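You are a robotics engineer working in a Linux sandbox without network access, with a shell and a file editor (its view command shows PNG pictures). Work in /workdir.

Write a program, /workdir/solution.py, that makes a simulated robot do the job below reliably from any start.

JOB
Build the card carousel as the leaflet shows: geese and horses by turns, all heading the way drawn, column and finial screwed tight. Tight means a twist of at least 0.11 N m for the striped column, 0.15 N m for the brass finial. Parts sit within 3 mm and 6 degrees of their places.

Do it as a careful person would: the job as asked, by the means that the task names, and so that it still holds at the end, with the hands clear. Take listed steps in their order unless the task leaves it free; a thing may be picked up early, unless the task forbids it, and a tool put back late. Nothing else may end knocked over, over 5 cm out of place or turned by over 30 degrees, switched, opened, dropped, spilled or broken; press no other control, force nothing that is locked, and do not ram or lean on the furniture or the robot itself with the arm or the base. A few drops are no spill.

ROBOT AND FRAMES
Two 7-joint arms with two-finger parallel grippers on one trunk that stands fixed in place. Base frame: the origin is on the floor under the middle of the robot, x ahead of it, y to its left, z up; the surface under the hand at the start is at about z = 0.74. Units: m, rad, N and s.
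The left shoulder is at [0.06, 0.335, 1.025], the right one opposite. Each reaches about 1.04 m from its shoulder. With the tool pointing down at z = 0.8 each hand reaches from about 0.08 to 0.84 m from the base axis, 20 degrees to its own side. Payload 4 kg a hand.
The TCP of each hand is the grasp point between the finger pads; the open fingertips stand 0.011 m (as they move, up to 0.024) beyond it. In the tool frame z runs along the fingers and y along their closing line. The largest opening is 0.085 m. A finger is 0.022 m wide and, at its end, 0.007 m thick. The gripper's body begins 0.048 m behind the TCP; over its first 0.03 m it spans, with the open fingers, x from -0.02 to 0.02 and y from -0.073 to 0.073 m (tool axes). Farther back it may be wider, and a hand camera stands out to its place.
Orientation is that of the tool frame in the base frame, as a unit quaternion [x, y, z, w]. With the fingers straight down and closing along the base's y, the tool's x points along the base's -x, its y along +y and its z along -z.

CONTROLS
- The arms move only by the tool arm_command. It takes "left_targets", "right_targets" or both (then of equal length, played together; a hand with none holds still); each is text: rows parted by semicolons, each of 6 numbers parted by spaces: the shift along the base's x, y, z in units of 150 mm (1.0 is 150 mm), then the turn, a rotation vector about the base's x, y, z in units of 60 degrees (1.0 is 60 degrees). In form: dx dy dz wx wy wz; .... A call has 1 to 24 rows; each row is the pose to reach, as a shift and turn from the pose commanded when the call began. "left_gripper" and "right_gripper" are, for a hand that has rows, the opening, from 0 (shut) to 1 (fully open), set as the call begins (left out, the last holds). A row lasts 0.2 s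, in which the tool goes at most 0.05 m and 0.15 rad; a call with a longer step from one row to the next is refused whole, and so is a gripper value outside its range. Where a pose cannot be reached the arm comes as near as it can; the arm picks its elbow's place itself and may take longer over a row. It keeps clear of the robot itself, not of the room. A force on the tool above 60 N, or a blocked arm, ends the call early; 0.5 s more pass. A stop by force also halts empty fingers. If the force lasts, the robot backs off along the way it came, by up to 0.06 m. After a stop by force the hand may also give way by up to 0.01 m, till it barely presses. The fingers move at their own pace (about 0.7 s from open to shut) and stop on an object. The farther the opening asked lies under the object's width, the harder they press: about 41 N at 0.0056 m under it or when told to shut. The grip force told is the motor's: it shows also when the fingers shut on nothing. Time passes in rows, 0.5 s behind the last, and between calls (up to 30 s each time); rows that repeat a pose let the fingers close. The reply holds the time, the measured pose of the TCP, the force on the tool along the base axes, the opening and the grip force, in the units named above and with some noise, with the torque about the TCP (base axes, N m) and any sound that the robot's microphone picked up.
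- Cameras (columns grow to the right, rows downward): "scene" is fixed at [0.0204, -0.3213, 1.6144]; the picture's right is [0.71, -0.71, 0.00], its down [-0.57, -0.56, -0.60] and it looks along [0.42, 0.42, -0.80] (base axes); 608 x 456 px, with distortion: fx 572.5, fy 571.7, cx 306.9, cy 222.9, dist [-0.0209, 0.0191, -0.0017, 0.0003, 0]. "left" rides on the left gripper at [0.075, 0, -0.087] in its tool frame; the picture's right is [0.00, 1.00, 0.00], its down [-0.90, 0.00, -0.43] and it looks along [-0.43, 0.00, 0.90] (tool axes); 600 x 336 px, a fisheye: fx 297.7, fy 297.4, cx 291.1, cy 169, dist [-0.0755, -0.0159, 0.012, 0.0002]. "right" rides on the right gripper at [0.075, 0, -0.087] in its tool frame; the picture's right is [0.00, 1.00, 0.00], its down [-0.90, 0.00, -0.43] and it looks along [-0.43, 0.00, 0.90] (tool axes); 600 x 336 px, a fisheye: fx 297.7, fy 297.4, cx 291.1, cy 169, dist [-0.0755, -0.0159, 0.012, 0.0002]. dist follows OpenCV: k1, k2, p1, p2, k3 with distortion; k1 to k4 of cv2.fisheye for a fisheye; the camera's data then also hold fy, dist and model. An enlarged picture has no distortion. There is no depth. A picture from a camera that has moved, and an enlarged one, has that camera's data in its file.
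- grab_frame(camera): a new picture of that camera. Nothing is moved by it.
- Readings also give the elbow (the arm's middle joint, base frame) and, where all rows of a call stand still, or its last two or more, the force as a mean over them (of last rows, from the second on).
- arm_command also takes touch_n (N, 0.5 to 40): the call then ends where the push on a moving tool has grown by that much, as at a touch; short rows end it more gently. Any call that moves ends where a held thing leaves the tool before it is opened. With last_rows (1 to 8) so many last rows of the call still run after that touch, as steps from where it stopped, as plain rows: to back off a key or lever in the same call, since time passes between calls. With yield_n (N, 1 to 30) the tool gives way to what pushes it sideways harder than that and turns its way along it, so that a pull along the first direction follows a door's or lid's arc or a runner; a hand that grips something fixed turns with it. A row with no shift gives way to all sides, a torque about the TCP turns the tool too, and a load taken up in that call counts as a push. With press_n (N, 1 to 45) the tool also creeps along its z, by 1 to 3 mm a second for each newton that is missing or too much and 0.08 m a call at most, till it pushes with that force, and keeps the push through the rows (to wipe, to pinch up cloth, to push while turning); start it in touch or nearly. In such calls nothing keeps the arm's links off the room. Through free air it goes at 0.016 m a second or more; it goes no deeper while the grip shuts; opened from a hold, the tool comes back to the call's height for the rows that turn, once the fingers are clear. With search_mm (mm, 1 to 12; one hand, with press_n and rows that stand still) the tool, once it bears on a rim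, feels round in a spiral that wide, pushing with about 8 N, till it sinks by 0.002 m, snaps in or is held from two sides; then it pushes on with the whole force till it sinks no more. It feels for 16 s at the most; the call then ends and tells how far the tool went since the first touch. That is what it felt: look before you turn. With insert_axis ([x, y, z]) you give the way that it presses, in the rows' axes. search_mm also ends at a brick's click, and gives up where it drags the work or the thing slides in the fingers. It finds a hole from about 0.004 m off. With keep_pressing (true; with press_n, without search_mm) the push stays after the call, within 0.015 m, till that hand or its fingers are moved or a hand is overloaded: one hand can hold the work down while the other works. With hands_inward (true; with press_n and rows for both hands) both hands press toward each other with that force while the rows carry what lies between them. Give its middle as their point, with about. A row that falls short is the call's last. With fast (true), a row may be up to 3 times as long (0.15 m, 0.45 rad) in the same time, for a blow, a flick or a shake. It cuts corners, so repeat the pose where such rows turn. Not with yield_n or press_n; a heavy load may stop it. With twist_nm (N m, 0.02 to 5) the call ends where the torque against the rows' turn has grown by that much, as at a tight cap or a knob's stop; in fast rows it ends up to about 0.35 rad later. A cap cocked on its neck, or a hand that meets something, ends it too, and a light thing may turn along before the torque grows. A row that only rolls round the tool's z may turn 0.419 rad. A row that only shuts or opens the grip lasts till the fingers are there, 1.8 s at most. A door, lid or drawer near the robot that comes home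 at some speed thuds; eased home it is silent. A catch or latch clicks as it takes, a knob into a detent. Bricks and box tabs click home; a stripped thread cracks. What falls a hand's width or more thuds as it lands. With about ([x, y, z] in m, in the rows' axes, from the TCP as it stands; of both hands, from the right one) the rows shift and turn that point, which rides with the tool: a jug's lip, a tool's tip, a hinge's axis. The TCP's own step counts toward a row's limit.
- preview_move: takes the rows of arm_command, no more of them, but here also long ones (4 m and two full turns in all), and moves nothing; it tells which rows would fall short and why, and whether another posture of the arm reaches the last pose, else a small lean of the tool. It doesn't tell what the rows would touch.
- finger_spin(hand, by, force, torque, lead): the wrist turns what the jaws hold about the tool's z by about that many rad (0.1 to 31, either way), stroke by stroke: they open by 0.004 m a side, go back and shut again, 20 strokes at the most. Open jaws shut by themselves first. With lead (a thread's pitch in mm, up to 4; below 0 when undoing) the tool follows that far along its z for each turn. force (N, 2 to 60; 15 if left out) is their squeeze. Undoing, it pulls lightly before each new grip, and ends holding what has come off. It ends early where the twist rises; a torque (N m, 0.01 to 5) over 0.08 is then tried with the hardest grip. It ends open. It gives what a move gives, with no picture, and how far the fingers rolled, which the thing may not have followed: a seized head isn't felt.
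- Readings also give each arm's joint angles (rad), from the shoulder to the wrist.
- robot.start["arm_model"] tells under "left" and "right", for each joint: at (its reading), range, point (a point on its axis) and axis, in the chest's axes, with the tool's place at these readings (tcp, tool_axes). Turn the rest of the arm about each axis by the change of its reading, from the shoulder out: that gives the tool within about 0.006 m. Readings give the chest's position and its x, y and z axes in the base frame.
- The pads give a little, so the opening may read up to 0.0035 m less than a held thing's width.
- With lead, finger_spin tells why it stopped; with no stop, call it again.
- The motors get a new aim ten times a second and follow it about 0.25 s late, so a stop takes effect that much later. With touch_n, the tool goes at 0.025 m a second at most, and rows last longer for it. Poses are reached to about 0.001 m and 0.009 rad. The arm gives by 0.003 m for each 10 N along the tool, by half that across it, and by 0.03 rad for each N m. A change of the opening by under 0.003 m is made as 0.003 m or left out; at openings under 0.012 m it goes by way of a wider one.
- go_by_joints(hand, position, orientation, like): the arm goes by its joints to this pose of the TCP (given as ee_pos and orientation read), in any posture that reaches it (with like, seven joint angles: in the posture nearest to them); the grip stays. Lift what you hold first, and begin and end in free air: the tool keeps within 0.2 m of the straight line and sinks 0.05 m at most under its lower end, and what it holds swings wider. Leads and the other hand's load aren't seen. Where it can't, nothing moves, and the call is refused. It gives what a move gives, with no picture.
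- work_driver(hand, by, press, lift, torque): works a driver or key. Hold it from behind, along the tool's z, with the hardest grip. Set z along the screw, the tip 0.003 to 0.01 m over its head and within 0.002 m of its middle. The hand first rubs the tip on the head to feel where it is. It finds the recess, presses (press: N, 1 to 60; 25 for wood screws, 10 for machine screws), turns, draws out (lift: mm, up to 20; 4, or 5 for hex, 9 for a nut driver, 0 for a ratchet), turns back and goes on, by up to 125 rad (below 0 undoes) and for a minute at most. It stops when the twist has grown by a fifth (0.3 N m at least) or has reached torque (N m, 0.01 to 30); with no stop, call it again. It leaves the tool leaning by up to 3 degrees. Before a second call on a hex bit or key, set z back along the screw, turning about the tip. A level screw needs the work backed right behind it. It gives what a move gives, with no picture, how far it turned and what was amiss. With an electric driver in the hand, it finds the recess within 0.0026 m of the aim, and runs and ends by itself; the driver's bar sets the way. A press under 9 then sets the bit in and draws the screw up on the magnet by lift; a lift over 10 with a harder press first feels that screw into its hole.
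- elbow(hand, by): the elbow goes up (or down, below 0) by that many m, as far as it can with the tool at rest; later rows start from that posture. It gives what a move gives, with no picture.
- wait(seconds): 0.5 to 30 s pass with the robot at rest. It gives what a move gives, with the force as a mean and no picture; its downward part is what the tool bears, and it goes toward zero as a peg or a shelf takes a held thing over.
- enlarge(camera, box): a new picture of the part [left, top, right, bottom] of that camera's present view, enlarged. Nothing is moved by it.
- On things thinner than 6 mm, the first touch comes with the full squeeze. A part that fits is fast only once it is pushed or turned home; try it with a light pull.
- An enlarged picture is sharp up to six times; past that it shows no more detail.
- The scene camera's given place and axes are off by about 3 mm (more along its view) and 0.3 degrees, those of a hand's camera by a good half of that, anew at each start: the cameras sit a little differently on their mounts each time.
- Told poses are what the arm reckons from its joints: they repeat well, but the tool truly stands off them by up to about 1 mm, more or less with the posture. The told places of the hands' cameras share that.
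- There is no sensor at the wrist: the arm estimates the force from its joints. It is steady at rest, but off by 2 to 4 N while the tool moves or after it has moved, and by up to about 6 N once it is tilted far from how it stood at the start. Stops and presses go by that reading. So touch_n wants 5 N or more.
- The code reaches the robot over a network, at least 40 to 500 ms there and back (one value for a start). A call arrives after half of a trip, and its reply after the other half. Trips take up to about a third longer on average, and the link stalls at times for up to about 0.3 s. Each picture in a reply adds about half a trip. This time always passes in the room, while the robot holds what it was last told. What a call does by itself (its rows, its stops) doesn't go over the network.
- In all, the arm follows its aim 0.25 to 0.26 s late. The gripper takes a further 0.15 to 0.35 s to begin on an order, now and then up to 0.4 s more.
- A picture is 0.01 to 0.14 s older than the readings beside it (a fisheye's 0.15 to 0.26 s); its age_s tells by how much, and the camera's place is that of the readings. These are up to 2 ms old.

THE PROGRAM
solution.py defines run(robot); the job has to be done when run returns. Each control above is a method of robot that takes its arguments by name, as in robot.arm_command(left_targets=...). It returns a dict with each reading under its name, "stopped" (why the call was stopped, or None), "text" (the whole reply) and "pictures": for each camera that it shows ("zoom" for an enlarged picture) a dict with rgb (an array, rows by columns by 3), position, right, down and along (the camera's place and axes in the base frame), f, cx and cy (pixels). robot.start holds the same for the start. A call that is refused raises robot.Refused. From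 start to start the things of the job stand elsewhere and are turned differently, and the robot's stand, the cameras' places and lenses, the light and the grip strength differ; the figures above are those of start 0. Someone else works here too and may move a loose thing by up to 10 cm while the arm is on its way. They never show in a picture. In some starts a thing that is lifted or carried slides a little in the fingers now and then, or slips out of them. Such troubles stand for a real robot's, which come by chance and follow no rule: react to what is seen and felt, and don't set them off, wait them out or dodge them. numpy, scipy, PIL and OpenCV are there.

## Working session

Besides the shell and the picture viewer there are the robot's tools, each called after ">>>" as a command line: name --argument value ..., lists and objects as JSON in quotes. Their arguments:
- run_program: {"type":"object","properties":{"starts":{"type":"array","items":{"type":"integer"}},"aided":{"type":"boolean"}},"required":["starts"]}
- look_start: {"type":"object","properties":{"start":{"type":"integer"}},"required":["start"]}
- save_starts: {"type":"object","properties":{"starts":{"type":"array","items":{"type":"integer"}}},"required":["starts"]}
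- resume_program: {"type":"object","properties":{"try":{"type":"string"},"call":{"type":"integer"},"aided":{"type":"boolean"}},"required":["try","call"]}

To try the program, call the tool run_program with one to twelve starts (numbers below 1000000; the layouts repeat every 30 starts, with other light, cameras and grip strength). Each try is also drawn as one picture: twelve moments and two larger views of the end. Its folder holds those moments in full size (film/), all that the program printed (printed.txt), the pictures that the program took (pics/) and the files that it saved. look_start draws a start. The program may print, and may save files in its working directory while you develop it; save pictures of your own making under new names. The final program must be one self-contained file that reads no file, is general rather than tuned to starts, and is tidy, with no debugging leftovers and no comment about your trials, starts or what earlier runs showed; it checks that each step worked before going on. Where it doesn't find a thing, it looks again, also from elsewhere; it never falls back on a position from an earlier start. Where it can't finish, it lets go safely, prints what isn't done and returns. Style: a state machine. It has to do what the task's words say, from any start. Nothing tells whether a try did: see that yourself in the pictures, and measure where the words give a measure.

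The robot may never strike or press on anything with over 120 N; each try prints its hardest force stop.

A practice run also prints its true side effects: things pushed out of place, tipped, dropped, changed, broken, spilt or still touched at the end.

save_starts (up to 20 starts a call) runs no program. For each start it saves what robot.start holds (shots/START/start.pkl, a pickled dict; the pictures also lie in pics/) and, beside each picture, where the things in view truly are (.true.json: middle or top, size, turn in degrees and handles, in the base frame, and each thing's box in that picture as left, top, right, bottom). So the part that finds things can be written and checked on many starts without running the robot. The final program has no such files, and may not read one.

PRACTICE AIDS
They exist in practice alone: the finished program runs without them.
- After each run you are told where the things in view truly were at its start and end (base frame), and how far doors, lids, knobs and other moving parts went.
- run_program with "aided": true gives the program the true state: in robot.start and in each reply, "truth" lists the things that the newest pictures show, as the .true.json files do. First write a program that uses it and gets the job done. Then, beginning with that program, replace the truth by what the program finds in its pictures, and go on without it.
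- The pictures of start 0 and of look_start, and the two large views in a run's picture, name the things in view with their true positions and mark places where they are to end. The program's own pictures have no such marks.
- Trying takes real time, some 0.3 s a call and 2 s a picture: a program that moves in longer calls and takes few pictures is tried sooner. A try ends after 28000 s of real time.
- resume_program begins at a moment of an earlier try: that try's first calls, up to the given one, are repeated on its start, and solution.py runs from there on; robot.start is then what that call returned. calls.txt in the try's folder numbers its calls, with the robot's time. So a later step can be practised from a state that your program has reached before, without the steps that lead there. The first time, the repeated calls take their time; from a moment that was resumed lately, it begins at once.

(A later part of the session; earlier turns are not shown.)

```bash
cd /workdir && cat src/25_kinds.py src/30_hand.py
```

```text
# ---------------------------------------------------------------- the kinds of parts

class Prism:
    """A solid along z: a rectangle with these half sides, widened all round by the radius."""

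    def __init__(self, low, high, radius=0.0, half=(0, 0), x=0.0):
        self.low, self.high, self.radius, self.half, self.x = low, high, radius, np.array(half), x

    def distance(self, points):
        """How far points lie outside it."""
        x, y, z = points.T
        x, y = np.maximum(np.abs(x - self.x) - self.half[0], 0), np.maximum(np.abs(y) - self.half[1], 0)
        beside = np.maximum(np.sqrt(x * x + y * y) - self.radius, 0)
        beyond = np.maximum(np.maximum(self.low - z, z - self.high), 0)
        return np.sqrt(beside * beside + beyond * beyond)

    def surface(self, spacing=12 * MM):
        corners = np.array([(1, 1, 0), (-1, 1, 0), (-1, -1, 0), (1, -1, 0), (1, 1, 0)]) * np.append(self.half, 0)
        rim = (ring(0, self.radius, max(8, int(6 * self.radius / spacing))) if self.radius
               else np.concatenate([corners[1:], polygon(corners, spacing)[:, 0]]))
        levels = np.linspace(self.low, self.high, int((self.high - self.low) / (1.5 * spacing)) + 2)
        return np.concatenate([rim + [self.x, 0, z] for z in levels])


def ring(z, radius, count):
    return circle(z, radius, count)[:, 0]


def rings(count, *levels):
    """Points on circles about z, each given in millimetres as its height and radius."""
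    return np.concatenate([ring(z * MM, radius * MM, count) for z, radius in levels])


def on_axis(*heights):
    return np.outer(heights, EZ) * MM


def fingertip_reach(opening):
    """How far the fingertips stand beyond the TCP; they swing out on a link as they shut."""
    return np.sqrt(57.5 ** 2 - (opening / MM / 2 - 5.5) ** 2) * MM - 33 * MM


@dataclass
class Grip:
    """A way to hold a part."""
    tool: Pose  # in the part's frame
    width: float
    dislike: float = 0.0

    @property
    def opening(self):
        """Of the fingers before they shut, and after they let go."""
        return self.width + (14 * MM if self.width < 10 * MM else 12 * MM)


def grips(width, lowest, inset, tilts, yaws=range(0, 360, 15), x=0.0):
    """Grips on a thing this wide with no finger lower than lowest.

    The tool's axis meets the upright through x at inset behind the fingertips. The first tilt is liked best.
    """
    choices = []
    for tilt in np.array(tilts) * DEG:
        z = lowest + inset * np.cos(tilt) + FINGER_WIDTH / 2 * abs(np.sin(tilt))
        back = Pose((inset - fingertip_reach(width)) * EZ)
        choices += [Grip(Pose([x, 0, z], tool_axes(yaw * DEG, tilt)) @ back, width, 0.7 * abs(tilt - tilts[0] * DEG))
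                    for yaw in yaws]
    return choices


LAID = Pose(R=turn(90 * DEG * EY))  # a round part on its side, with its top towards x


def lying_grips(radius, along, depth, dislike=0.0):
    """Grips on a round part that lies on its side: upright ones, and such that can stand it up.

    The fingers reach below its axis by the depth.
    """
    return [Grip(LAID.inverse() @ grip.tool.turned(roll * EX, np.zeros(3)), grip.width,
                 dislike + 0.3 * grip.dislike + 1.5 * abs(roll))
            for yaw, tilts in ((0, (-45, -55, -35, -20, 0, 15, 30)), (180, (0, -30, -15, 20)))
            for grip in grips(2 * radius, -depth, 0.7 * depth, tilts, (yaw,), along)
            for roll in degrees(-20, 21, 10)]


@dataclass(eq=False)
class Kind:
    """What is known of a part before it is seen."""
    name: str
    shape: Callable
    patches: list                       # its colours
    solids: list                        # its bulk
    seat: float                         # the height of its foot in the carousel
    rests: tuple = (MAT_Z,)             # heights at which its foot may be found
    period: float = 0.0                 # the turn after which it looks alike; 0 if it is round
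    width: float = 0.0                  # between the fingers
    grips: list = field(default_factory=list)
    lying_grips: list = field(default_factory=list)
    socket: Callable = None             # the shape of what it is put on or in, with the origin at the mouth
    mouth: float = 0.0                  # the height of that mouth
    foot: Callable = None               # for a slim part, the shape of the end that goes in
    beyond_foot: Callable = None
    twist: float = 0.0                  # the least twist that counts as tight, in N m

    def __post_init__(self):
        self.surface = np.concatenate([solid.surface() for solid in self.solids])
        self.thread = THREAD_LENGTH if self.twist else 0.0
        self.height = self.surface[:, 2].max()
        self.middle = self.height / 2 * EZ
        self.size = np.linalg.norm(self.surface - self.middle, axis=1).max()
        self.radius = np.linalg.norm(self.surface[:, :2], axis=1).max()

    def standing(self, step):
        """The ways in which it may stand over the origin, by steps of turn."""
        return [Pose(z * EZ).spun(yaw) for z in self.rests for yaw in np.arange(0, self.period or step, step)]

    def lying(self, step, floors=((MAT_Z + TABLE_Z) / 2,)):
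        """The ways in which it may lie with its middle over the origin."""
        return [Pose((z + self.width / 2) * EZ).spun(yaw) @ LAID @ Pose(-self.middle)
                for z in floors for yaw in np.arange(0, 2 * np.pi, step) if self.lying_grips]


def figure(name, body, colour, points):
    patches = [Patch(colour, points, 0.7), Patch("gold yellow", on_axis(24, 32, 68, 80, 94), 0.6),
               Patch("wood", millimetres((12, 6, 10), (-12, 6, 10), (12, -6, 10), (-12, -6, 10))),
               Patch("white pink", in_plane((-12, 68), (-14, 80), (14, 86)), wanted=False),
               Patch("white pink wood", rings(8, (30, 30)), 0.8, wanted=False)]
    solids = [Prism(0, TAB_LENGTH + FIGURE_HEIGHT, half=millimetres(3.5, 1.5)),
              Prism(27 * MM, 74 * MM, half=millimetres(23, 1.5))]
    return Kind(name, joined(lower_pole_shape, upper_pole_shape, card(body)), patches, solids, DECK_TOP - TAB_LENGTH,
                rests=(HOLDER_TOP - TAB_LENGTH,), period=2 * np.pi, width=FIGURE_THICKNESS,
                grips=grips(FIGURE_THICKNESS, 76 * MM, 17 * MM, (30, 20, 25, 35), (0, 180)),
                socket=raised(slot_shape, -TAB_LENGTH), mouth=DECK_TOP, foot=tab_shape, beyond_foot=beyond_tab)


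BASE = Kind(
    "base", base_shape,
    [Patch("mint", np.concatenate([rings(16, (20, 70)), rings(4, (20, 35))])),
     Patch("mint", rings(16, (20, 83)), wanted=False), Patch("gold yellow", on_axis(35, 45, 55), 0.6)],
    [Prism(0, BASE_HEIGHT, BASE_RADIUS), Prism(BASE_HEIGHT, BASE_HEIGHT + SPINDLE_LENGTH, SHAFT_RADIUS)], MAT_Z)

WASHER = Kind(
    "washer", washer_shape,
    [Patch("blue", rings(8, (4, 11))), Patch("blue", rings(8, (4, 22)), wanted=False)],
    [Prism(0, WASHER_HEIGHT, WASHER_RADIUS)], BASE_TOP, rests=(MAT_Z + 8 * MM, MAT_Z),
    width=2 * WASHER_RADIUS, grips=grips(2 * WASHER_RADIUS, 0.3 * MM, 0, (0,)), socket=shaft_shape, mouth=SPINDLE_TOP)

DECK = Kind(
    "deck", deck_shape,
    [Patch("yellow", np.concatenate([rings(16, (10, 64)), rings(6, (10, 32))])),
     Patch("yellow", rings(16, (10, 78)), wanted=False)],
    [Prism(0, DECK_HEIGHT, DECK_RADIUS), Prism(DECK_HEIGHT, DECK_HEIGHT + DECK_HUB_HEIGHT, DECK_HUB_RADIUS)],
    BASE_TOP + WASHER_HEIGHT, period=60 * DEG, width=2 * DECK_HUB_RADIUS,
    grips=grips(2 * DECK_HUB_RADIUS, DECK_HEIGHT + 2 * MM, 6 * MM, (0, -10, -20)), socket=shaft_shape, mouth=SPINDLE_TOP)

COLUMN = Kind(
    "column", column_shape,
    [Patch("red pink white", rings(4, (5, 8), (26, 8), (51, 8), (76, 8))),
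     Patch("red", rings(5, (11, 7), (41, 7), (71, 7)), 0.3), Patch("gold", on_axis(92, 99, 106, 113, 120, 127), 0.6),
     Patch("red pink", np.concatenate([rings(4, (21, 32), (61, 32)), on_axis(-14, 99, 107)]), wanted=False)],
    [Prism(0, COLUMN_HEIGHT, COLUMN_RADIUS), Prism(COLUMN_HEIGHT, COLUMN_HEIGHT + ROD_LENGTH, SHAFT_RADIUS)],
    COLUMN_TOP - COLUMN_HEIGHT, width=2 * COLUMN_RADIUS,
    grips=grips(2 * COLUMN_RADIUS, COLUMN_HEIGHT - 11 * MM, 0, (0,)),
    lying_grips=(lying_grips(COLUMN_RADIUS, 58 * MM, 13 * MM) + lying_grips(COLUMN_RADIUS, 58 * MM, 9 * MM, 0.3)
                 + lying_grips(SHAFT_RADIUS, COLUMN_HEIGHT + 27 * MM, 11 * MM, 0.8)),
    socket=shaft_shape, mouth=SPINDLE_TOP, twist=0.11)

GOOSE = figure("goose", GOOSE_BODY, "white", in_plane((-15, 46), (-8, 41), (5, 43), (8, 50), (11.5, 62), (12, 70)))
HORSE = figure("horse", HORSE_BODY, "pink", in_plane((-10, 50), (-2, 46), (7, 49), (11, 60), (17, 63), (-15, 36)))

CANOPY = Kind(
    "canopy", canopy_shape,
    [Patch("red pink white", np.concatenate([rings(16, (9, 72)), rings(7, (23, 40))])),
     Patch("red", rings(19, (14, 60)), 0.4), Patch("red", rings(19, (6, 86)), wanted=False),
     Patch("yellow", rings(4, (48, 8)), 0.6)],
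    [Prism(0, 12 * MM, CANOPY_RADIUS), Prism(12 * MM, 22 * MM, 62 * MM), Prism(22 * MM, 32 * MM, 40 * MM),
     Prism(32 * MM, CANOPY_HEIGHT, CANOPY_HUB_RADIUS)],
    CANOPY_TOP - CANOPY_HEIGHT, width=2 * CANOPY_HUB_RADIUS,
    grips=grips(2 * CANOPY_HUB_RADIUS, CANOPY_HEIGHT - CANOPY_HUB_HEIGHT + 1 * MM, 6 * MM, (0, -10, -20)),
    socket=shaft_shape, mouth=ROD_TOP)

FINIAL = Kind(
    "finial", finial_shape,
    [Patch("gold yellow", np.concatenate([rings(6, (7, 7)), rings(3, (21, 4))])), Patch("gold", rings(6, (9, 6)), 0.5),
     Patch("yellow wood", rings(10, (7, 21)), wanted=False)],
    [Prism(0, FINIAL_WAIST, FINIAL_RADIUS), Prism(FINIAL_WAIST, FINIAL_HEIGHT, FINIAL_TOP_RADIUS)],
    CANOPY_TOP, width=2 * FINIAL_RADIUS, grips=grips(2 * FINIAL_RADIUS, 2 * MM, 0, (0,)),
    socket=shaft_shape, mouth=ROD_TOP, twist=0.15)

FLAG = Kind(
    "flag", flag_shape,
    [Patch("blue", in_plane((6, 28), (6, 33), (12, 30.5)), 0.5), Patch("wood", on_axis(18, 26, 34, 42, 50), 0.6),
     Patch("wood", rings(6, (11, 8))), Patch("wood blue", rings(8, (11, 26)), 0.8, wanted=False)],
    [Prism(0, FLAG_LENGTH, FLAG_RADIUS), Prism(22 * MM, 39 * MM, half=millimetres(12, 1), x=14 * MM)],
    FINIAL_TOP - FLAG_DEPTH, period=2 * np.pi, width=2 * FLAG_RADIUS,
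    grips=grips(2 * FLAG_RADIUS, 36 * MM, 12 * MM, (20, 10, 30), (0, 180)),
    socket=socket_shape, mouth=FINIAL_TOP, foot=flag_foot_shape, beyond_foot=beyond_flag_foot)

FIGURES = (GOOSE, HORSE)
STEPS = [WASHER, DECK, COLUMN] + 3 * [GOOSE] + 3 * [HORSE] + [CANOPY, FINIAL, FLAG]


# ---------------------------------------------------------------- the hands

def finger_surfaces(opening):
    """Points on each of the two fingers, in the tool's axes."""
    heights = np.arange(0, 50, 7) * MM
    thickness = np.interp(heights, millimetres(0, 15, 22, 45), millimetres(7, 8, 15, 28))
    half_width = np.interp(heights, millimetres(25, 60), millimetres(11, 20))
    finger = np.array([(x * half, opening / 2 + y, fingertip_reach(opening) - height)
                       for height, thick, half in zip(heights, thickness, half_width)
                       for x in np.linspace(-1, 1, 5) for y in (0, thick)])
    return finger, finger * [1, -1, 1]


@lru_cache(maxsize=64)
def hand_surface(opening):
    """Points on a gripper, its camera and its wrist, in the tool's axes."""
    links = [Prism(z, z, half=(15 * MM, shut + (73 * MM - shut) * opening / FULL_OPENING))
             for z, shut in millimetres((-37, 40), (-48, 50), (-62, 62), (-78, 62))]
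    body = [Prism(-78 * MM, -37 * MM, half=millimetres(20, 38)), Prism(-200 * MM, -78 * MM, 45 * MM),
            Prism(-130 * MM, -78 * MM, half=millimetres(28, 25), x=72 * MM)]
    wrist = Prism(-360 * MM, -200 * MM, 60 * MM)
    return np.concatenate([*finger_surfaces(opening), *(link.surface(8 * MM) for link in links),
                           *(solid.surface() for solid in body), wrist.surface(25 * MM)])


class Link:
    """The robot and its newest readings."""

    def __init__(self, robot):
        self.robot = robot
        self.readings = robot.start

    def call(self, control, **arguments):
        try:
            reply = getattr(self.robot, control)(**arguments)
        except self.robot.Refused as refusal:
            raise Trouble(f"{control} was refused: {refusal}") from None
        if "t" in reply:
            self.readings = reply
        return reply


class Hand:
    """One arm, its gripper and its camera."""

    def __init__(self, link, side):
        self.link, self.side = link, side
        self.sense = 1 if side == "left" else -1
        self.lens = link.robot.start["pictures"][side]
        self.mount_error = np.zeros(6)
        self.rest = Pose([0.30, 0.45 * self.sense, 1.07], tool_axes(150 * DEG * self.sense))

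    def reading(self, name):
        return np.array(self.link.readings[f"{self.side}_{name}"])

    @property
    def pose(self):
        return Pose(self.reading("ee_pos"), Rotation.from_quat(self.reading("orientation")).as_matrix())

    @property
    def width(self):
        return float(self.reading("width"))

    def posture(self, pose):
        """With the elbow up: the arm's stretch, and the wrist's swivel, bend and roll at this pose."""
        z = pose.R[..., 2]
        span = pose.p - WRIST_TO_TCP * z - SHOULDER[self.side]
        stretch, side = np.linalg.norm(span, axis=-1), unit(np.cross(EZ, span))
        cosine = np.clip((UPPER_ARM ** 2 + stretch ** 2 - FOREARM ** 2) / (2 * UPPER_ARM * stretch), -1, 1)[..., None]
        forearm = unit(span - UPPER_ARM * (cosine * unit(span) + np.sqrt(1 - cosine ** 2) * np.cross(unit(span), side)))
        hinge = unit(np.cross(forearm, z))
        return (stretch, angle_about(forearm, side, hinge), np.arccos(dot(forearm, z)),
                angle_about(z, hinge, -pose.R[..., 1]))

    def strain(self, pose):
        """How awkward a pose is for the arm; up to 1 it is reached with ease."""
        stretch, swivel, bend, roll = self.posture(pose)
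        return np.max(np.abs([(stretch - 0.5) / 0.22, swivel / 2.0, (bend - 1.1) / 0.85, roll / 3.3]), axis=0)

    def effort(self, pose):
        """The cost of a pose in a plan."""
        strain = self.strain(pose)
        return np.where(strain > 1, np.inf, strain ** 4)

    def path(self, start, goal, step=0.04):
        """Poses from the start to the goal, turning the way round that the wrist allows."""
        def spin(pose):
            return bearing(turn_onto(pose.R[:, 2], -EZ) @ pose.R[:, 1]) - np.pi / 2

        lean = turn_vector(turn_onto(start.R[:, 2], goal.R[:, 2]))
        for swing in sorted(wrap(spin(goal) - spin(start)) + 2 * np.pi * np.array([-1, 0, 1]), key=abs)[:2]:
            count = int(max(np.linalg.norm(goal.p - start.p) / step, (abs(swing) + np.linalg.norm(lean)) / 0.13)) + 1
            poses = [Pose(start.p + s * (goal.p - start.p),
                          turn_onto(-EZ, turn(s * lean) @ start.R[:, 2]) @ tool_axes(spin(start) + s * swing))
                     for s in np.arange(count + 1) / count]
            rolls = np.unwrap([self.sense * self.reading("joint angles")[6], *self.posture(Pose.stack(poses))[3]])
            if abs(rolls[-1]) < np.pi + (0.3 if abs(swing) < 20 * DEG else 0):
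                break
        return poses[1:]

    def send(self, rows, **options):
        """Rows of shifts and turns from the pose last commanded; returns why they were stopped, if they were."""
        units = np.repeat([0.15, 60 * DEG], 3)
        text = ";".join(" ".join(f"{v:.6f}" for v in np.asarray(row) / units) for row in rows)
        return self.link.call("arm_command", **{f"{self.side}_targets": text}, **options)["stopped"]

    def move(self, goal, step=0.04):
        poses = self.path(self.pose, goal, step) + [goal]
        for k in range(0, len(poses), 24):
            here = self.pose
            stopped = self.send([np.append(p.p - here.p, turn_vector(p.R @ here.R.T)) for p in poses[k:k + 24]])
            if stopped:
                raise Trouble(f"the {self.side} arm was stopped: {stopped}")
        if np.linalg.norm(self.pose.p - goal.p) > 5 * MM:
            raise Trouble(f"the {self.side} arm cannot reach {goal.p.round(3)}")

    def shift(self, by, step=0.02, **options):
        """A straight move from the pose last commanded; returns why it was stopped, if it was."""
        count = int(np.linalg.norm(by) / step) + 1
        for rows in np.array_split(np.tile(np.append(by / count, np.zeros(3)), (count, 1)), -(-count // 24)):
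            stopped = self.send(np.cumsum(rows, axis=0), **options)
            if stopped:
                return stopped
        return None

    def roll(self, angle, step, **options):
        """Turns the tool about the upright; returns why it was stopped, if it was."""
        angles = np.linspace(0, angle, int(abs(angle) / step) + 2)
        return self.send([[0, 0, 0, 0, 0, a] for a in (*angles, angle)], **options)

    def grip(self, opening):
        self.send([np.zeros(6)], **{f"{self.side}_gripper": float(np.clip(opening / FULL_OPENING, 0, 1))})

    def glance(self):
        """A whole picture."""
        return View(self.link.call("grab_frame", camera=self.side)["pictures"][self.side], self.mount_error)

    def look(self, point, radius):
        """An enlarged picture of what lies within the radius about the point, without the fingers."""
        local = (self.pose @ CAMERA).inverse().point(point)
        middle = self.lens["f"] * through_fisheye(local, self.lens["dist"]) + [self.lens["cx"], self.lens["cy"]]
        size = np.array(self.lens["rgb"].shape[1::-1])
        half = np.clip(self.lens["f"] * np.arctan(radius / np.linalg.norm(local)), 45, size.min() / 2)
        middle = np.clip(middle, half, size - half)
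        box = [int(round(v)) for v in (*(middle - half), *(middle + half))]
        view = View(self.link.call("enlarge", camera=self.side, box=box)["pictures"]["zoom"], self.mount_error)
        for finger in finger_surfaces(self.width):
            view.blind(view.tool.point(finger))
        return view

    def calibrate(self, views, shape, poses, height):
        """Finds how the camera truly sits on its mount, from views of a round part that stands at this height.

        poses are that part's poses as fitted in each view; returns its true pose.
        """
        edges = [Edges(v, seen_outline(shape, p, v), 3) for v, p in zip(views, poses)]
        start = Pose(at_height(np.mean([p.p for p in poses], 0), height))
        spread = np.array([2 * MM] * 3 + [0.12 * DEG] * 3 + [10 * MM, 10 * MM, 0.1 * MM, 0.03 * DEG, 0.03 * DEG, 0])

        def misfits(values):
            pose = start.nudged(values[6:] * spread[6:])
            for view in views:
                view.set_mount(values[:6] * spread[:6])
            return np.concatenate([e.misfit(v, seen_outline(shape, pose, v)) for v, e in zip(views, edges)])

        values = least_squares(lambda x: np.append(np.arctan(misfits(x) / 3), x), np.zeros(12)).x
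        if np.percentile(np.abs(misfits(values)), 85) > 2.5:
            raise Trouble(f"the {self.side} camera's views of the base do not agree")
        self.mount_error = values[:6] * spread[:6]
        return start.nudged(values[6:] * spread[6:])
```

```bash
cd /workdir && cat src/35_room.py src/40_plan.py
```

```text
# ---------------------------------------------------------------- the room

def on_sheet(*places):
    """Points of the leaflet, from millimetres to the right of its middle and up from its foot."""
    return np.array([(up * np.sin(LEAFLET_LEAN), -right, up * np.cos(LEAFLET_LEAN)) for right, up in places]) * MM


def sectors(first):
    """Points in every other sector of the striped disc that the leaflet shows."""
    return on_sheet(*[(127 + 24 * np.cos(a), 50 + 24 * np.sin(a)) for a in degrees(first, 360, 60)])


def mat_border(margin):
    """Points along the mat's long sides and along its ends, outside it by the margin."""
    x, y = MAT_HALF + margin
    return (np.concatenate([line((s * x, -y, 0), (s * x, y, 0), 10)[:, 0] for s in (-1, 1)]),
            np.concatenate([line((-x, s * y, 0), (x, s * y, 0), 6)[:, 0] for s in (-1, 1)]))


MAT_PATCHES = ([Patch("green", points, 0.9) for points in mat_border(-6 * MM)]
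               + [Patch("green", points, wanted=False) for points in mat_border(6 * MM)])
LEAFLET_PATCHES = [Patch("red", sectors(15), 0.8), Patch("white wood", sectors(45), 0.8),
                   Patch("red pink", on_sheet((-24, 59), (51, 152)), 0.6),
                   Patch("yellow green", on_sheet((-24, 30), (-151, 115), (-50, 115), (51, 115)), 0.7),
                   Patch("white wood", on_sheet(*[(right, up) for right in (-195, -108, 30, 190) for up in (16, 90)]))]
LEAFLET = Prism(0, LEAFLET_LENGTH, half=(30 * MM, LEAFLET_HALF_WIDTH), x=30 * MM)
SHEET = Pose(R=turn(LEAFLET_LEAN * EY))
FAR = 50 * MM
HOLDER = Prism(0, 13 * MM, 11 * MM)
BESIDE_THE_MAT = [(Pose(side * (MAT_HALF[1] + 0.37) * EY), Prism(0, 0.12, half=(0.4, 0.3))) for side in (-1, 1)]


@dataclass(eq=False)
class Part:
    kind: Kind
    pose: Pose = None  # None while it has not been seen
    mounted: bool = False

    @property
    def middle(self):
        return self.pose.point(self.kind.middle)

    @property
    def top(self):
        return self.pose.point(self.kind.surface)[:, 2].max()

    @property
    def lying(self):
        return self.pose.lean > 45 * DEG


class Room:
    """Where everything is thought to be."""

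    def __init__(self):
        self.parts = [Part(BASE, mounted=True)] + [Part(kind) for kind in STEPS]
        self.mat = self.leaflet = None
        self.carousel = Pose()  # on its axis at z = 0, turned as the deck is
        self.holders = []
        self.false_finds = []

    def mounted(self, *kinds):
        return [part for part in self.parts if part.mounted and (part.kind in kinds or not kinds)]

    def loose(self, kind):
        return [part for part in self.parts if part.kind is kind and not part.mounted]

    def add_to_carousel(self, part, pose):
        part.pose, part.mounted = pose, True
        if part.kind is DECK:
            self.carousel = Pose(self.carousel.p, pose.R)

    def move_carousel(self, pose):
        for part in self.mounted():
            part.pose = pose @ self.carousel.inverse() @ (part.pose or Pose(part.kind.seat * EZ))
        self.carousel = pose

    def on_mat(self, points, margin=0.0):
        return (np.abs(self.mat.inverse().point(points)[..., :2]) < MAT_HALF + margin).all(-1)

    def over_floor(self, points):
        """The least height of the points above mat and table."""
        return (points[..., 2] - np.where(self.on_mat(points, 4 * MM), MAT_Z, TABLE_Z)).min()

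    def gap(self, points, without=()):
        """The least distance of the points from everything that stands on the table, up to FAR."""
        if self.mat is None:
            return FAR
        points = points[points[:, 2] < TABLE_Z + LEAFLET_LENGTH + FAR]
        low, high = points.min(0, initial=np.inf) - FAR, points.max(0, initial=-np.inf) + FAR
        solids = [(self.leaflet @ SHEET, LEAFLET)] + [(self.mat @ pose, solid) for pose, solid in BESIDE_THE_MAT]
        solids += [(holder, HOLDER) for holder in self.holders if HOLDER_TOP > low[2]]
        for part in self.parts:
            if part.pose and part not in without and (np.maximum(low - part.middle, part.middle - high) < part.kind.size).all():
                solids += [(part.pose, solid) for solid in part.kind.solids]
        return min(solid.distance((points - pose.p) @ pose.R).min(initial=FAR) for pose, solid in solids)

    def read(self, survey, in_hand):
        """Takes from a survey where the mat, the leaflet, the carousel and the loose parts are."""
        def best(name, patches, attitudes, allowed=None):
            merit, pose = survey.search(patches, attitudes, allowed)[0]
            if merit < 0.05:
                raise Trouble(f"the {name} is not in sight")
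            return pose

        if self.mat is None:
            mat = best("mat", MAT_PATCHES, [Pose(MAT_Z * EZ).spun(a) for a in degrees(-12, 13, 1)])
            self.leaflet = best("leaflet", LEAFLET_PATCHES, [Pose(TABLE_Z * EZ).spun(a) for a in degrees(-20, 21, 1)])
            self.mat = mat
        widest = self.widest()
        axis = best("carousel", widest.patches, [Pose(widest.seat * EZ)], self.on_mat)
        self.move_carousel(Pose(at_height(axis.p, 0), self.carousel.R))
        for kind in dict.fromkeys(STEPS):
            parts = [part for part in self.loose(kind) if part is not in_hand]
            if parts:
                found = survey.search(kind.patches, kind.standing(10 * DEG) + kind.lying(8 * DEG),
                                      lambda points: self.may_lie(kind, points), len(parts))
                for part, (merit, pose) in zip(parts, found):
                    part.pose = pose if merit > 0.01 else None
        if not self.holders:
            self.holders = [Pose(at_height(part.pose.p, MAT_Z)) for part in self.parts
                            if part.pose and part.kind in (WASHER, GOOSE, HORSE, FLAG)]

    def may_lie(self, kind, points):
        """Whether a loose part can be at these points: near the mat, before the leaflet and off the carousel."""
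        on_sheet_plan = self.leaflet.inverse().point(points)
        allowed = (np.abs(self.mat.inverse().point(points)[..., :2]) < MAT_HALF + [0.2, 0.06]).all(-1)
        allowed &= (on_sheet_plan[..., 0] < 0) | (np.abs(on_sheet_plan[..., 1]) > LEAFLET_HALF_WIDTH)
        taken = [(self.carousel.p, BASE_RADIUS)] + [(p, 12 * MM) for other, p in self.false_finds if other is kind]
        for middle, radius in taken:
            allowed &= np.linalg.norm(points[..., :2] - middle[:2], axis=-1) > radius
        return allowed

    def carousel_shape(self):
        """The outlines of what is seen of the carousel from above, in its own frame."""
        widest, last = self.widest(), [part.kind for part in self.mounted() if part.kind not in FIGURES][-1]
        shapes = [raised(disc_shape if kind is DECK else kind.shape, kind.seat) for kind in {widest, last}]
        if widest is DECK:
            shapes += [moved(lower_pole_shape if k in self.riders() else slot_shape, Pose(DECK.seat * EZ) @ seat)
                       for k, seat in enumerate(SEATS)]
        return joined(*shapes)

    def widest(self):
        """The kind of the uppermost disc of the carousel."""
        return self.mounted(BASE, DECK, CANOPY)[-1].kind

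    def riders(self):
        """The kinds of the mounted figures, by the numbers of their seats."""
        return {round(bearing(self.carousel.inverse().point(part.pose.p)) / DECK.period) % len(SEATS): part.kind
                for part in self.mounted(*FIGURES)}

    def seats(self, kind):
        """The places in the carousel for the next part of this kind, each with a cost."""
        if kind not in FIGURES:
            on_axis_at = Pose(at_height(self.carousel.p, kind.seat))
            return [(0.1 * abs(a) if kind is FLAG else 0.0, on_axis_at.spun(self.mat.yaw - np.pi / 2 + a))
                    for a in degrees(-180, 180, 15)]
        taken = self.riders()
        return [(0.0, self.carousel.shifted(DECK.seat * EZ) @ seat) for k, seat in enumerate(SEATS)
                if k not in taken and all((other is kind) == ((k - j) % 2 == 0) for j, other in taken.items())]

    def free_spots(self, part, room):
        """Points on the mat with this much room round them, the nearest to the carousel first."""
        around = np.concatenate([on_axis(5), ring(5 * MM, room - 20 * MM, 16)])
        spots = [p for p in self.mat.point(grid(30 * MM, 0.12 * EX, 0.33 * EY)) if self.gap(p + around, [part]) > 20 * MM]
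        return sorted(spots, key=lambda p: level_distance(p, self.carousel.p))


# ---------------------------------------------------------------- plans

def cheapest(options, further_cost):
    """Of options (cost, ...), the one whose cost plus its further cost is least; None if none is possible."""
    least, choice = np.inf, None
    for cost, *option in sorted(options, key=lambda option: option[0]):
        if cost >= least:
            break
        cost += further_cost(*option)
        if cost < least:
            least, choice = cost, (cost, *option)
    return choice


def tightness(gap, least, easy):
    """The cost of passing something at this distance."""
    return np.inf if gap < least else 2 * max(0.0, (easy - gap) / (easy - least)) ** 2


def turn_between(a, b):
    return np.arccos(np.clip(((a.R * b.R).sum((-1, -2)) - 1) / 2, -1, 1))


def detour(hand, pose):
    return 0.5 * np.linalg.norm(pose.p - hand.pose.p, axis=-1) + 0.04 * turn_between(pose, hand.pose)


@dataclass
class Load:
    """A part in a hand."""
    hand: Hand
    part: Part
    grip: Grip
    source: Pose  # where it was taken from

    def pose(self, tool=None):
        """Where the part is, or would be with the tool at this pose."""
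        return (tool or self.hand.pose) @ self.grip.tool.inverse()

    def place_at(self, pose, tool=None):
        """Notes that the part is at this pose."""
        self.grip = Grip(pose.inverse() @ (tool or self.hand.pose), self.grip.width)


class Planner:
    """Chooses hands, grips, places and viewpoints that the arms reach with room to spare."""

    def __init__(self, room):
        self.room = room

    def access(self, part, pose, grip):
        """The cost of bringing an open hand down to a part at this pose, and away again."""
        on_axis_of_carousel = level_distance(pose.p, self.room.carousel.p) < 10 * MM
        without = [part] + (self.room.mounted() if on_axis_of_carousel else [])
        points = (pose @ grip.tool).point(hand_surface(grip.opening))
        if self.room.over_floor(points) < 0:
            return np.inf
        return tightness(min(self.room.gap(points + rise * EZ, without) for rise in (0, 0.03, 0.06)), 2 * MM, 14 * MM)

    def place(self, hand, part, grip, places):
        """The best of the places (cost, pose) for a part that is held like this, as (cost, pose)."""
        tools = Pose.stack([pose for _, pose in places]) @ grip.tool
        rise = np.clip(part.kind.mouth + 40 * MM - places[0][1].p[2], 0.1 if part.kind in FIGURES else 0.05, 0.1)
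        effort = np.maximum(hand.effort(tools), hand.effort(tools.shifted(rise * EZ)))
        return cheapest([(cost + e, pose) for (cost, pose), e in zip(places, effort)],
                        lambda pose: self.access(part, pose, grip))

    def transfer(self, hands, part, places):
        """The best way to take a part to one of the places, as (cost, hand, grip); None if there is none."""
        def further_cost(hand, grip):
            cost = self.access(part, part.pose, grip)
            place = cost < np.inf and self.place(hand, part, grip, places)
            return cost + place[0] if place else np.inf

        choices = part.kind.lying_grips if part.lying else part.kind.grips
        tools = Pose.stack([part.pose @ grip.tool for grip in choices])
        options = []
        for hand in hands:
            costs = np.maximum(hand.effort(tools), hand.effort(tools.shifted(0.08 * EZ))) + 0.3 * detour(hand, tools)
            options += [(cost + grip.dislike, hand, grip) for cost, grip in zip(costs, choices)]
        return cheapest(options, further_cost) if places else None

    def way_stations(self, hands, part):
        """Places on the mat for a part that cannot go to its seat in one grip: upright, or else laid handily."""
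        if part.kind.foot:
            return []
        places = [(0.02 * k, Pose(spot).spun(yaw)) for k, spot in enumerate(self.room.free_spots(part, 45 * MM)[:14])
                  for yaw in degrees(0, 360, 20)]
        if part.lying:
            steep = LAID.inverse() @ Pose(part.kind.middle[2] * EX, tool_axes(0, -45 * DEG))
            for spot in self.room.free_spots(part, part.kind.size + 20 * MM)[:8]:
                for pose in part.kind.lying(30 * DEG, (MAT_Z,)):
                    pose = pose.shifted(at_height(spot, 0))
                    places.append((2.5 + min(hand.effort(pose @ steep) for hand in hands), pose))
        return places

    def viewpoint(self, hands, target, size, part=None, yaws=degrees(0, 360, 15), tilts=(-15, 0, 12, 25)):
        """The best hand and pose from which to look at the target point, as (cost, hand, pose)."""
        def further_cost(hand, pose):
            sight_line = line((pose @ CAMERA).p, target, 24)[:-2, 0]
            in_the_way = part and self.room.gap(sight_line, [part]) < 8 * MM
            return (tightness(self.room.gap(pose.point(hand_surface(hand.width))), 15 * MM, 30 * MM)
                    + (1.0 if in_the_way else 0.0))

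        sight = CAMERA.R @ unit([0, -0.14, 1])
        poses = [Pose(target, tool_axes(yaw, tilt * DEG)) @ Pose(-CAMERA.p - (size + 0.16 + farther) * sight)
                 for yaw in yaws for tilt in tilts for farther in (0, 0.05)]
        stacked = Pose.stack(poses)
        costs = 2 * np.linalg.norm(stacked.p - target, axis=1)
        if part:
            _, across, along = np.abs((stacked.R @ sight) @ part.pose.R).T
            costs += 6 * np.maximum(0, along - np.cos(28 * DEG)) ** 0.5
            if part.kind.period == 2 * np.pi:
                costs += 4 * np.maximum(0, 0.6 - across)
        return cheapest([(cost, hand, pose) for hand in hands
                         for cost, pose in zip(costs + hand.effort(stacked) + detour(hand, stacked), poses)], further_cost)

    def sighting(self, load, axes, target):
        """A pose from which the target point is seen past the load, with these axes if that can be."""
        ahead, aside = (0.03, 0.45) if load.part.kind.radius > 40 * MM else (-0.12, 0.25)
        points = self.hand_and_load(load.hand, load)
        poses = [Pose(target, axes).spun(yaw) @ Pose(-CAMERA.p - distance * sight) for yaw in degrees(-90, 91, 30)
                 for sight in unit([(ahead, aside, 1), (ahead, -aside, 1)]) for distance in np.arange(0.13, 0.36, 0.015)]
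        stacked = Pose.stack(poses)
        costs = (load.hand.effort(stacked) + 0.3 * detour(load.hand, stacked) + 1.5 * turn_between(stacked, Pose(R=axes))
                 + 8 * np.linalg.norm((stacked @ CAMERA).p - target, axis=1))
        return cheapest(zip(costs, poses),
                        lambda pose: tightness(self.room.gap(pose.point(points), [load.part]), 18 * MM, 25 * MM))

    @staticmethod
    def hand_and_load(hand, load):
        points = hand_surface(hand.width)
        return np.concatenate([points, load.pose(Pose()).point(load.part.kind.surface)]) if load and load.hand is hand else points

    def route(self, hand, load, goal):
        """Up, across and down to the goal, as low as is clear."""
        start, points = hand.pose, self.hand_and_load(hand, load)
        for rise in np.arange(0, 0.3, 0.02):
            first, last = (Pose(at_height(p.p, max(p.p[2], min(start.p[2], goal.p[2]) + rise)), p.R) for p in (start, goal))
            if all(self.room.gap(pose.point(points), [load.part] if load else []) > 14 * MM
                   and pose.point(points)[:, 2].min() > MAT_Z + 10 * MM for pose in hand.path(first, last, 0.02)):
                legs = [start, first, last, goal]
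                return [b for a, b in zip(legs, legs[1:]) if b is last or np.linalg.norm(b.p - a.p) > 1e-4]
        raise Trouble(f"no clear way for the {hand.side} hand")
```

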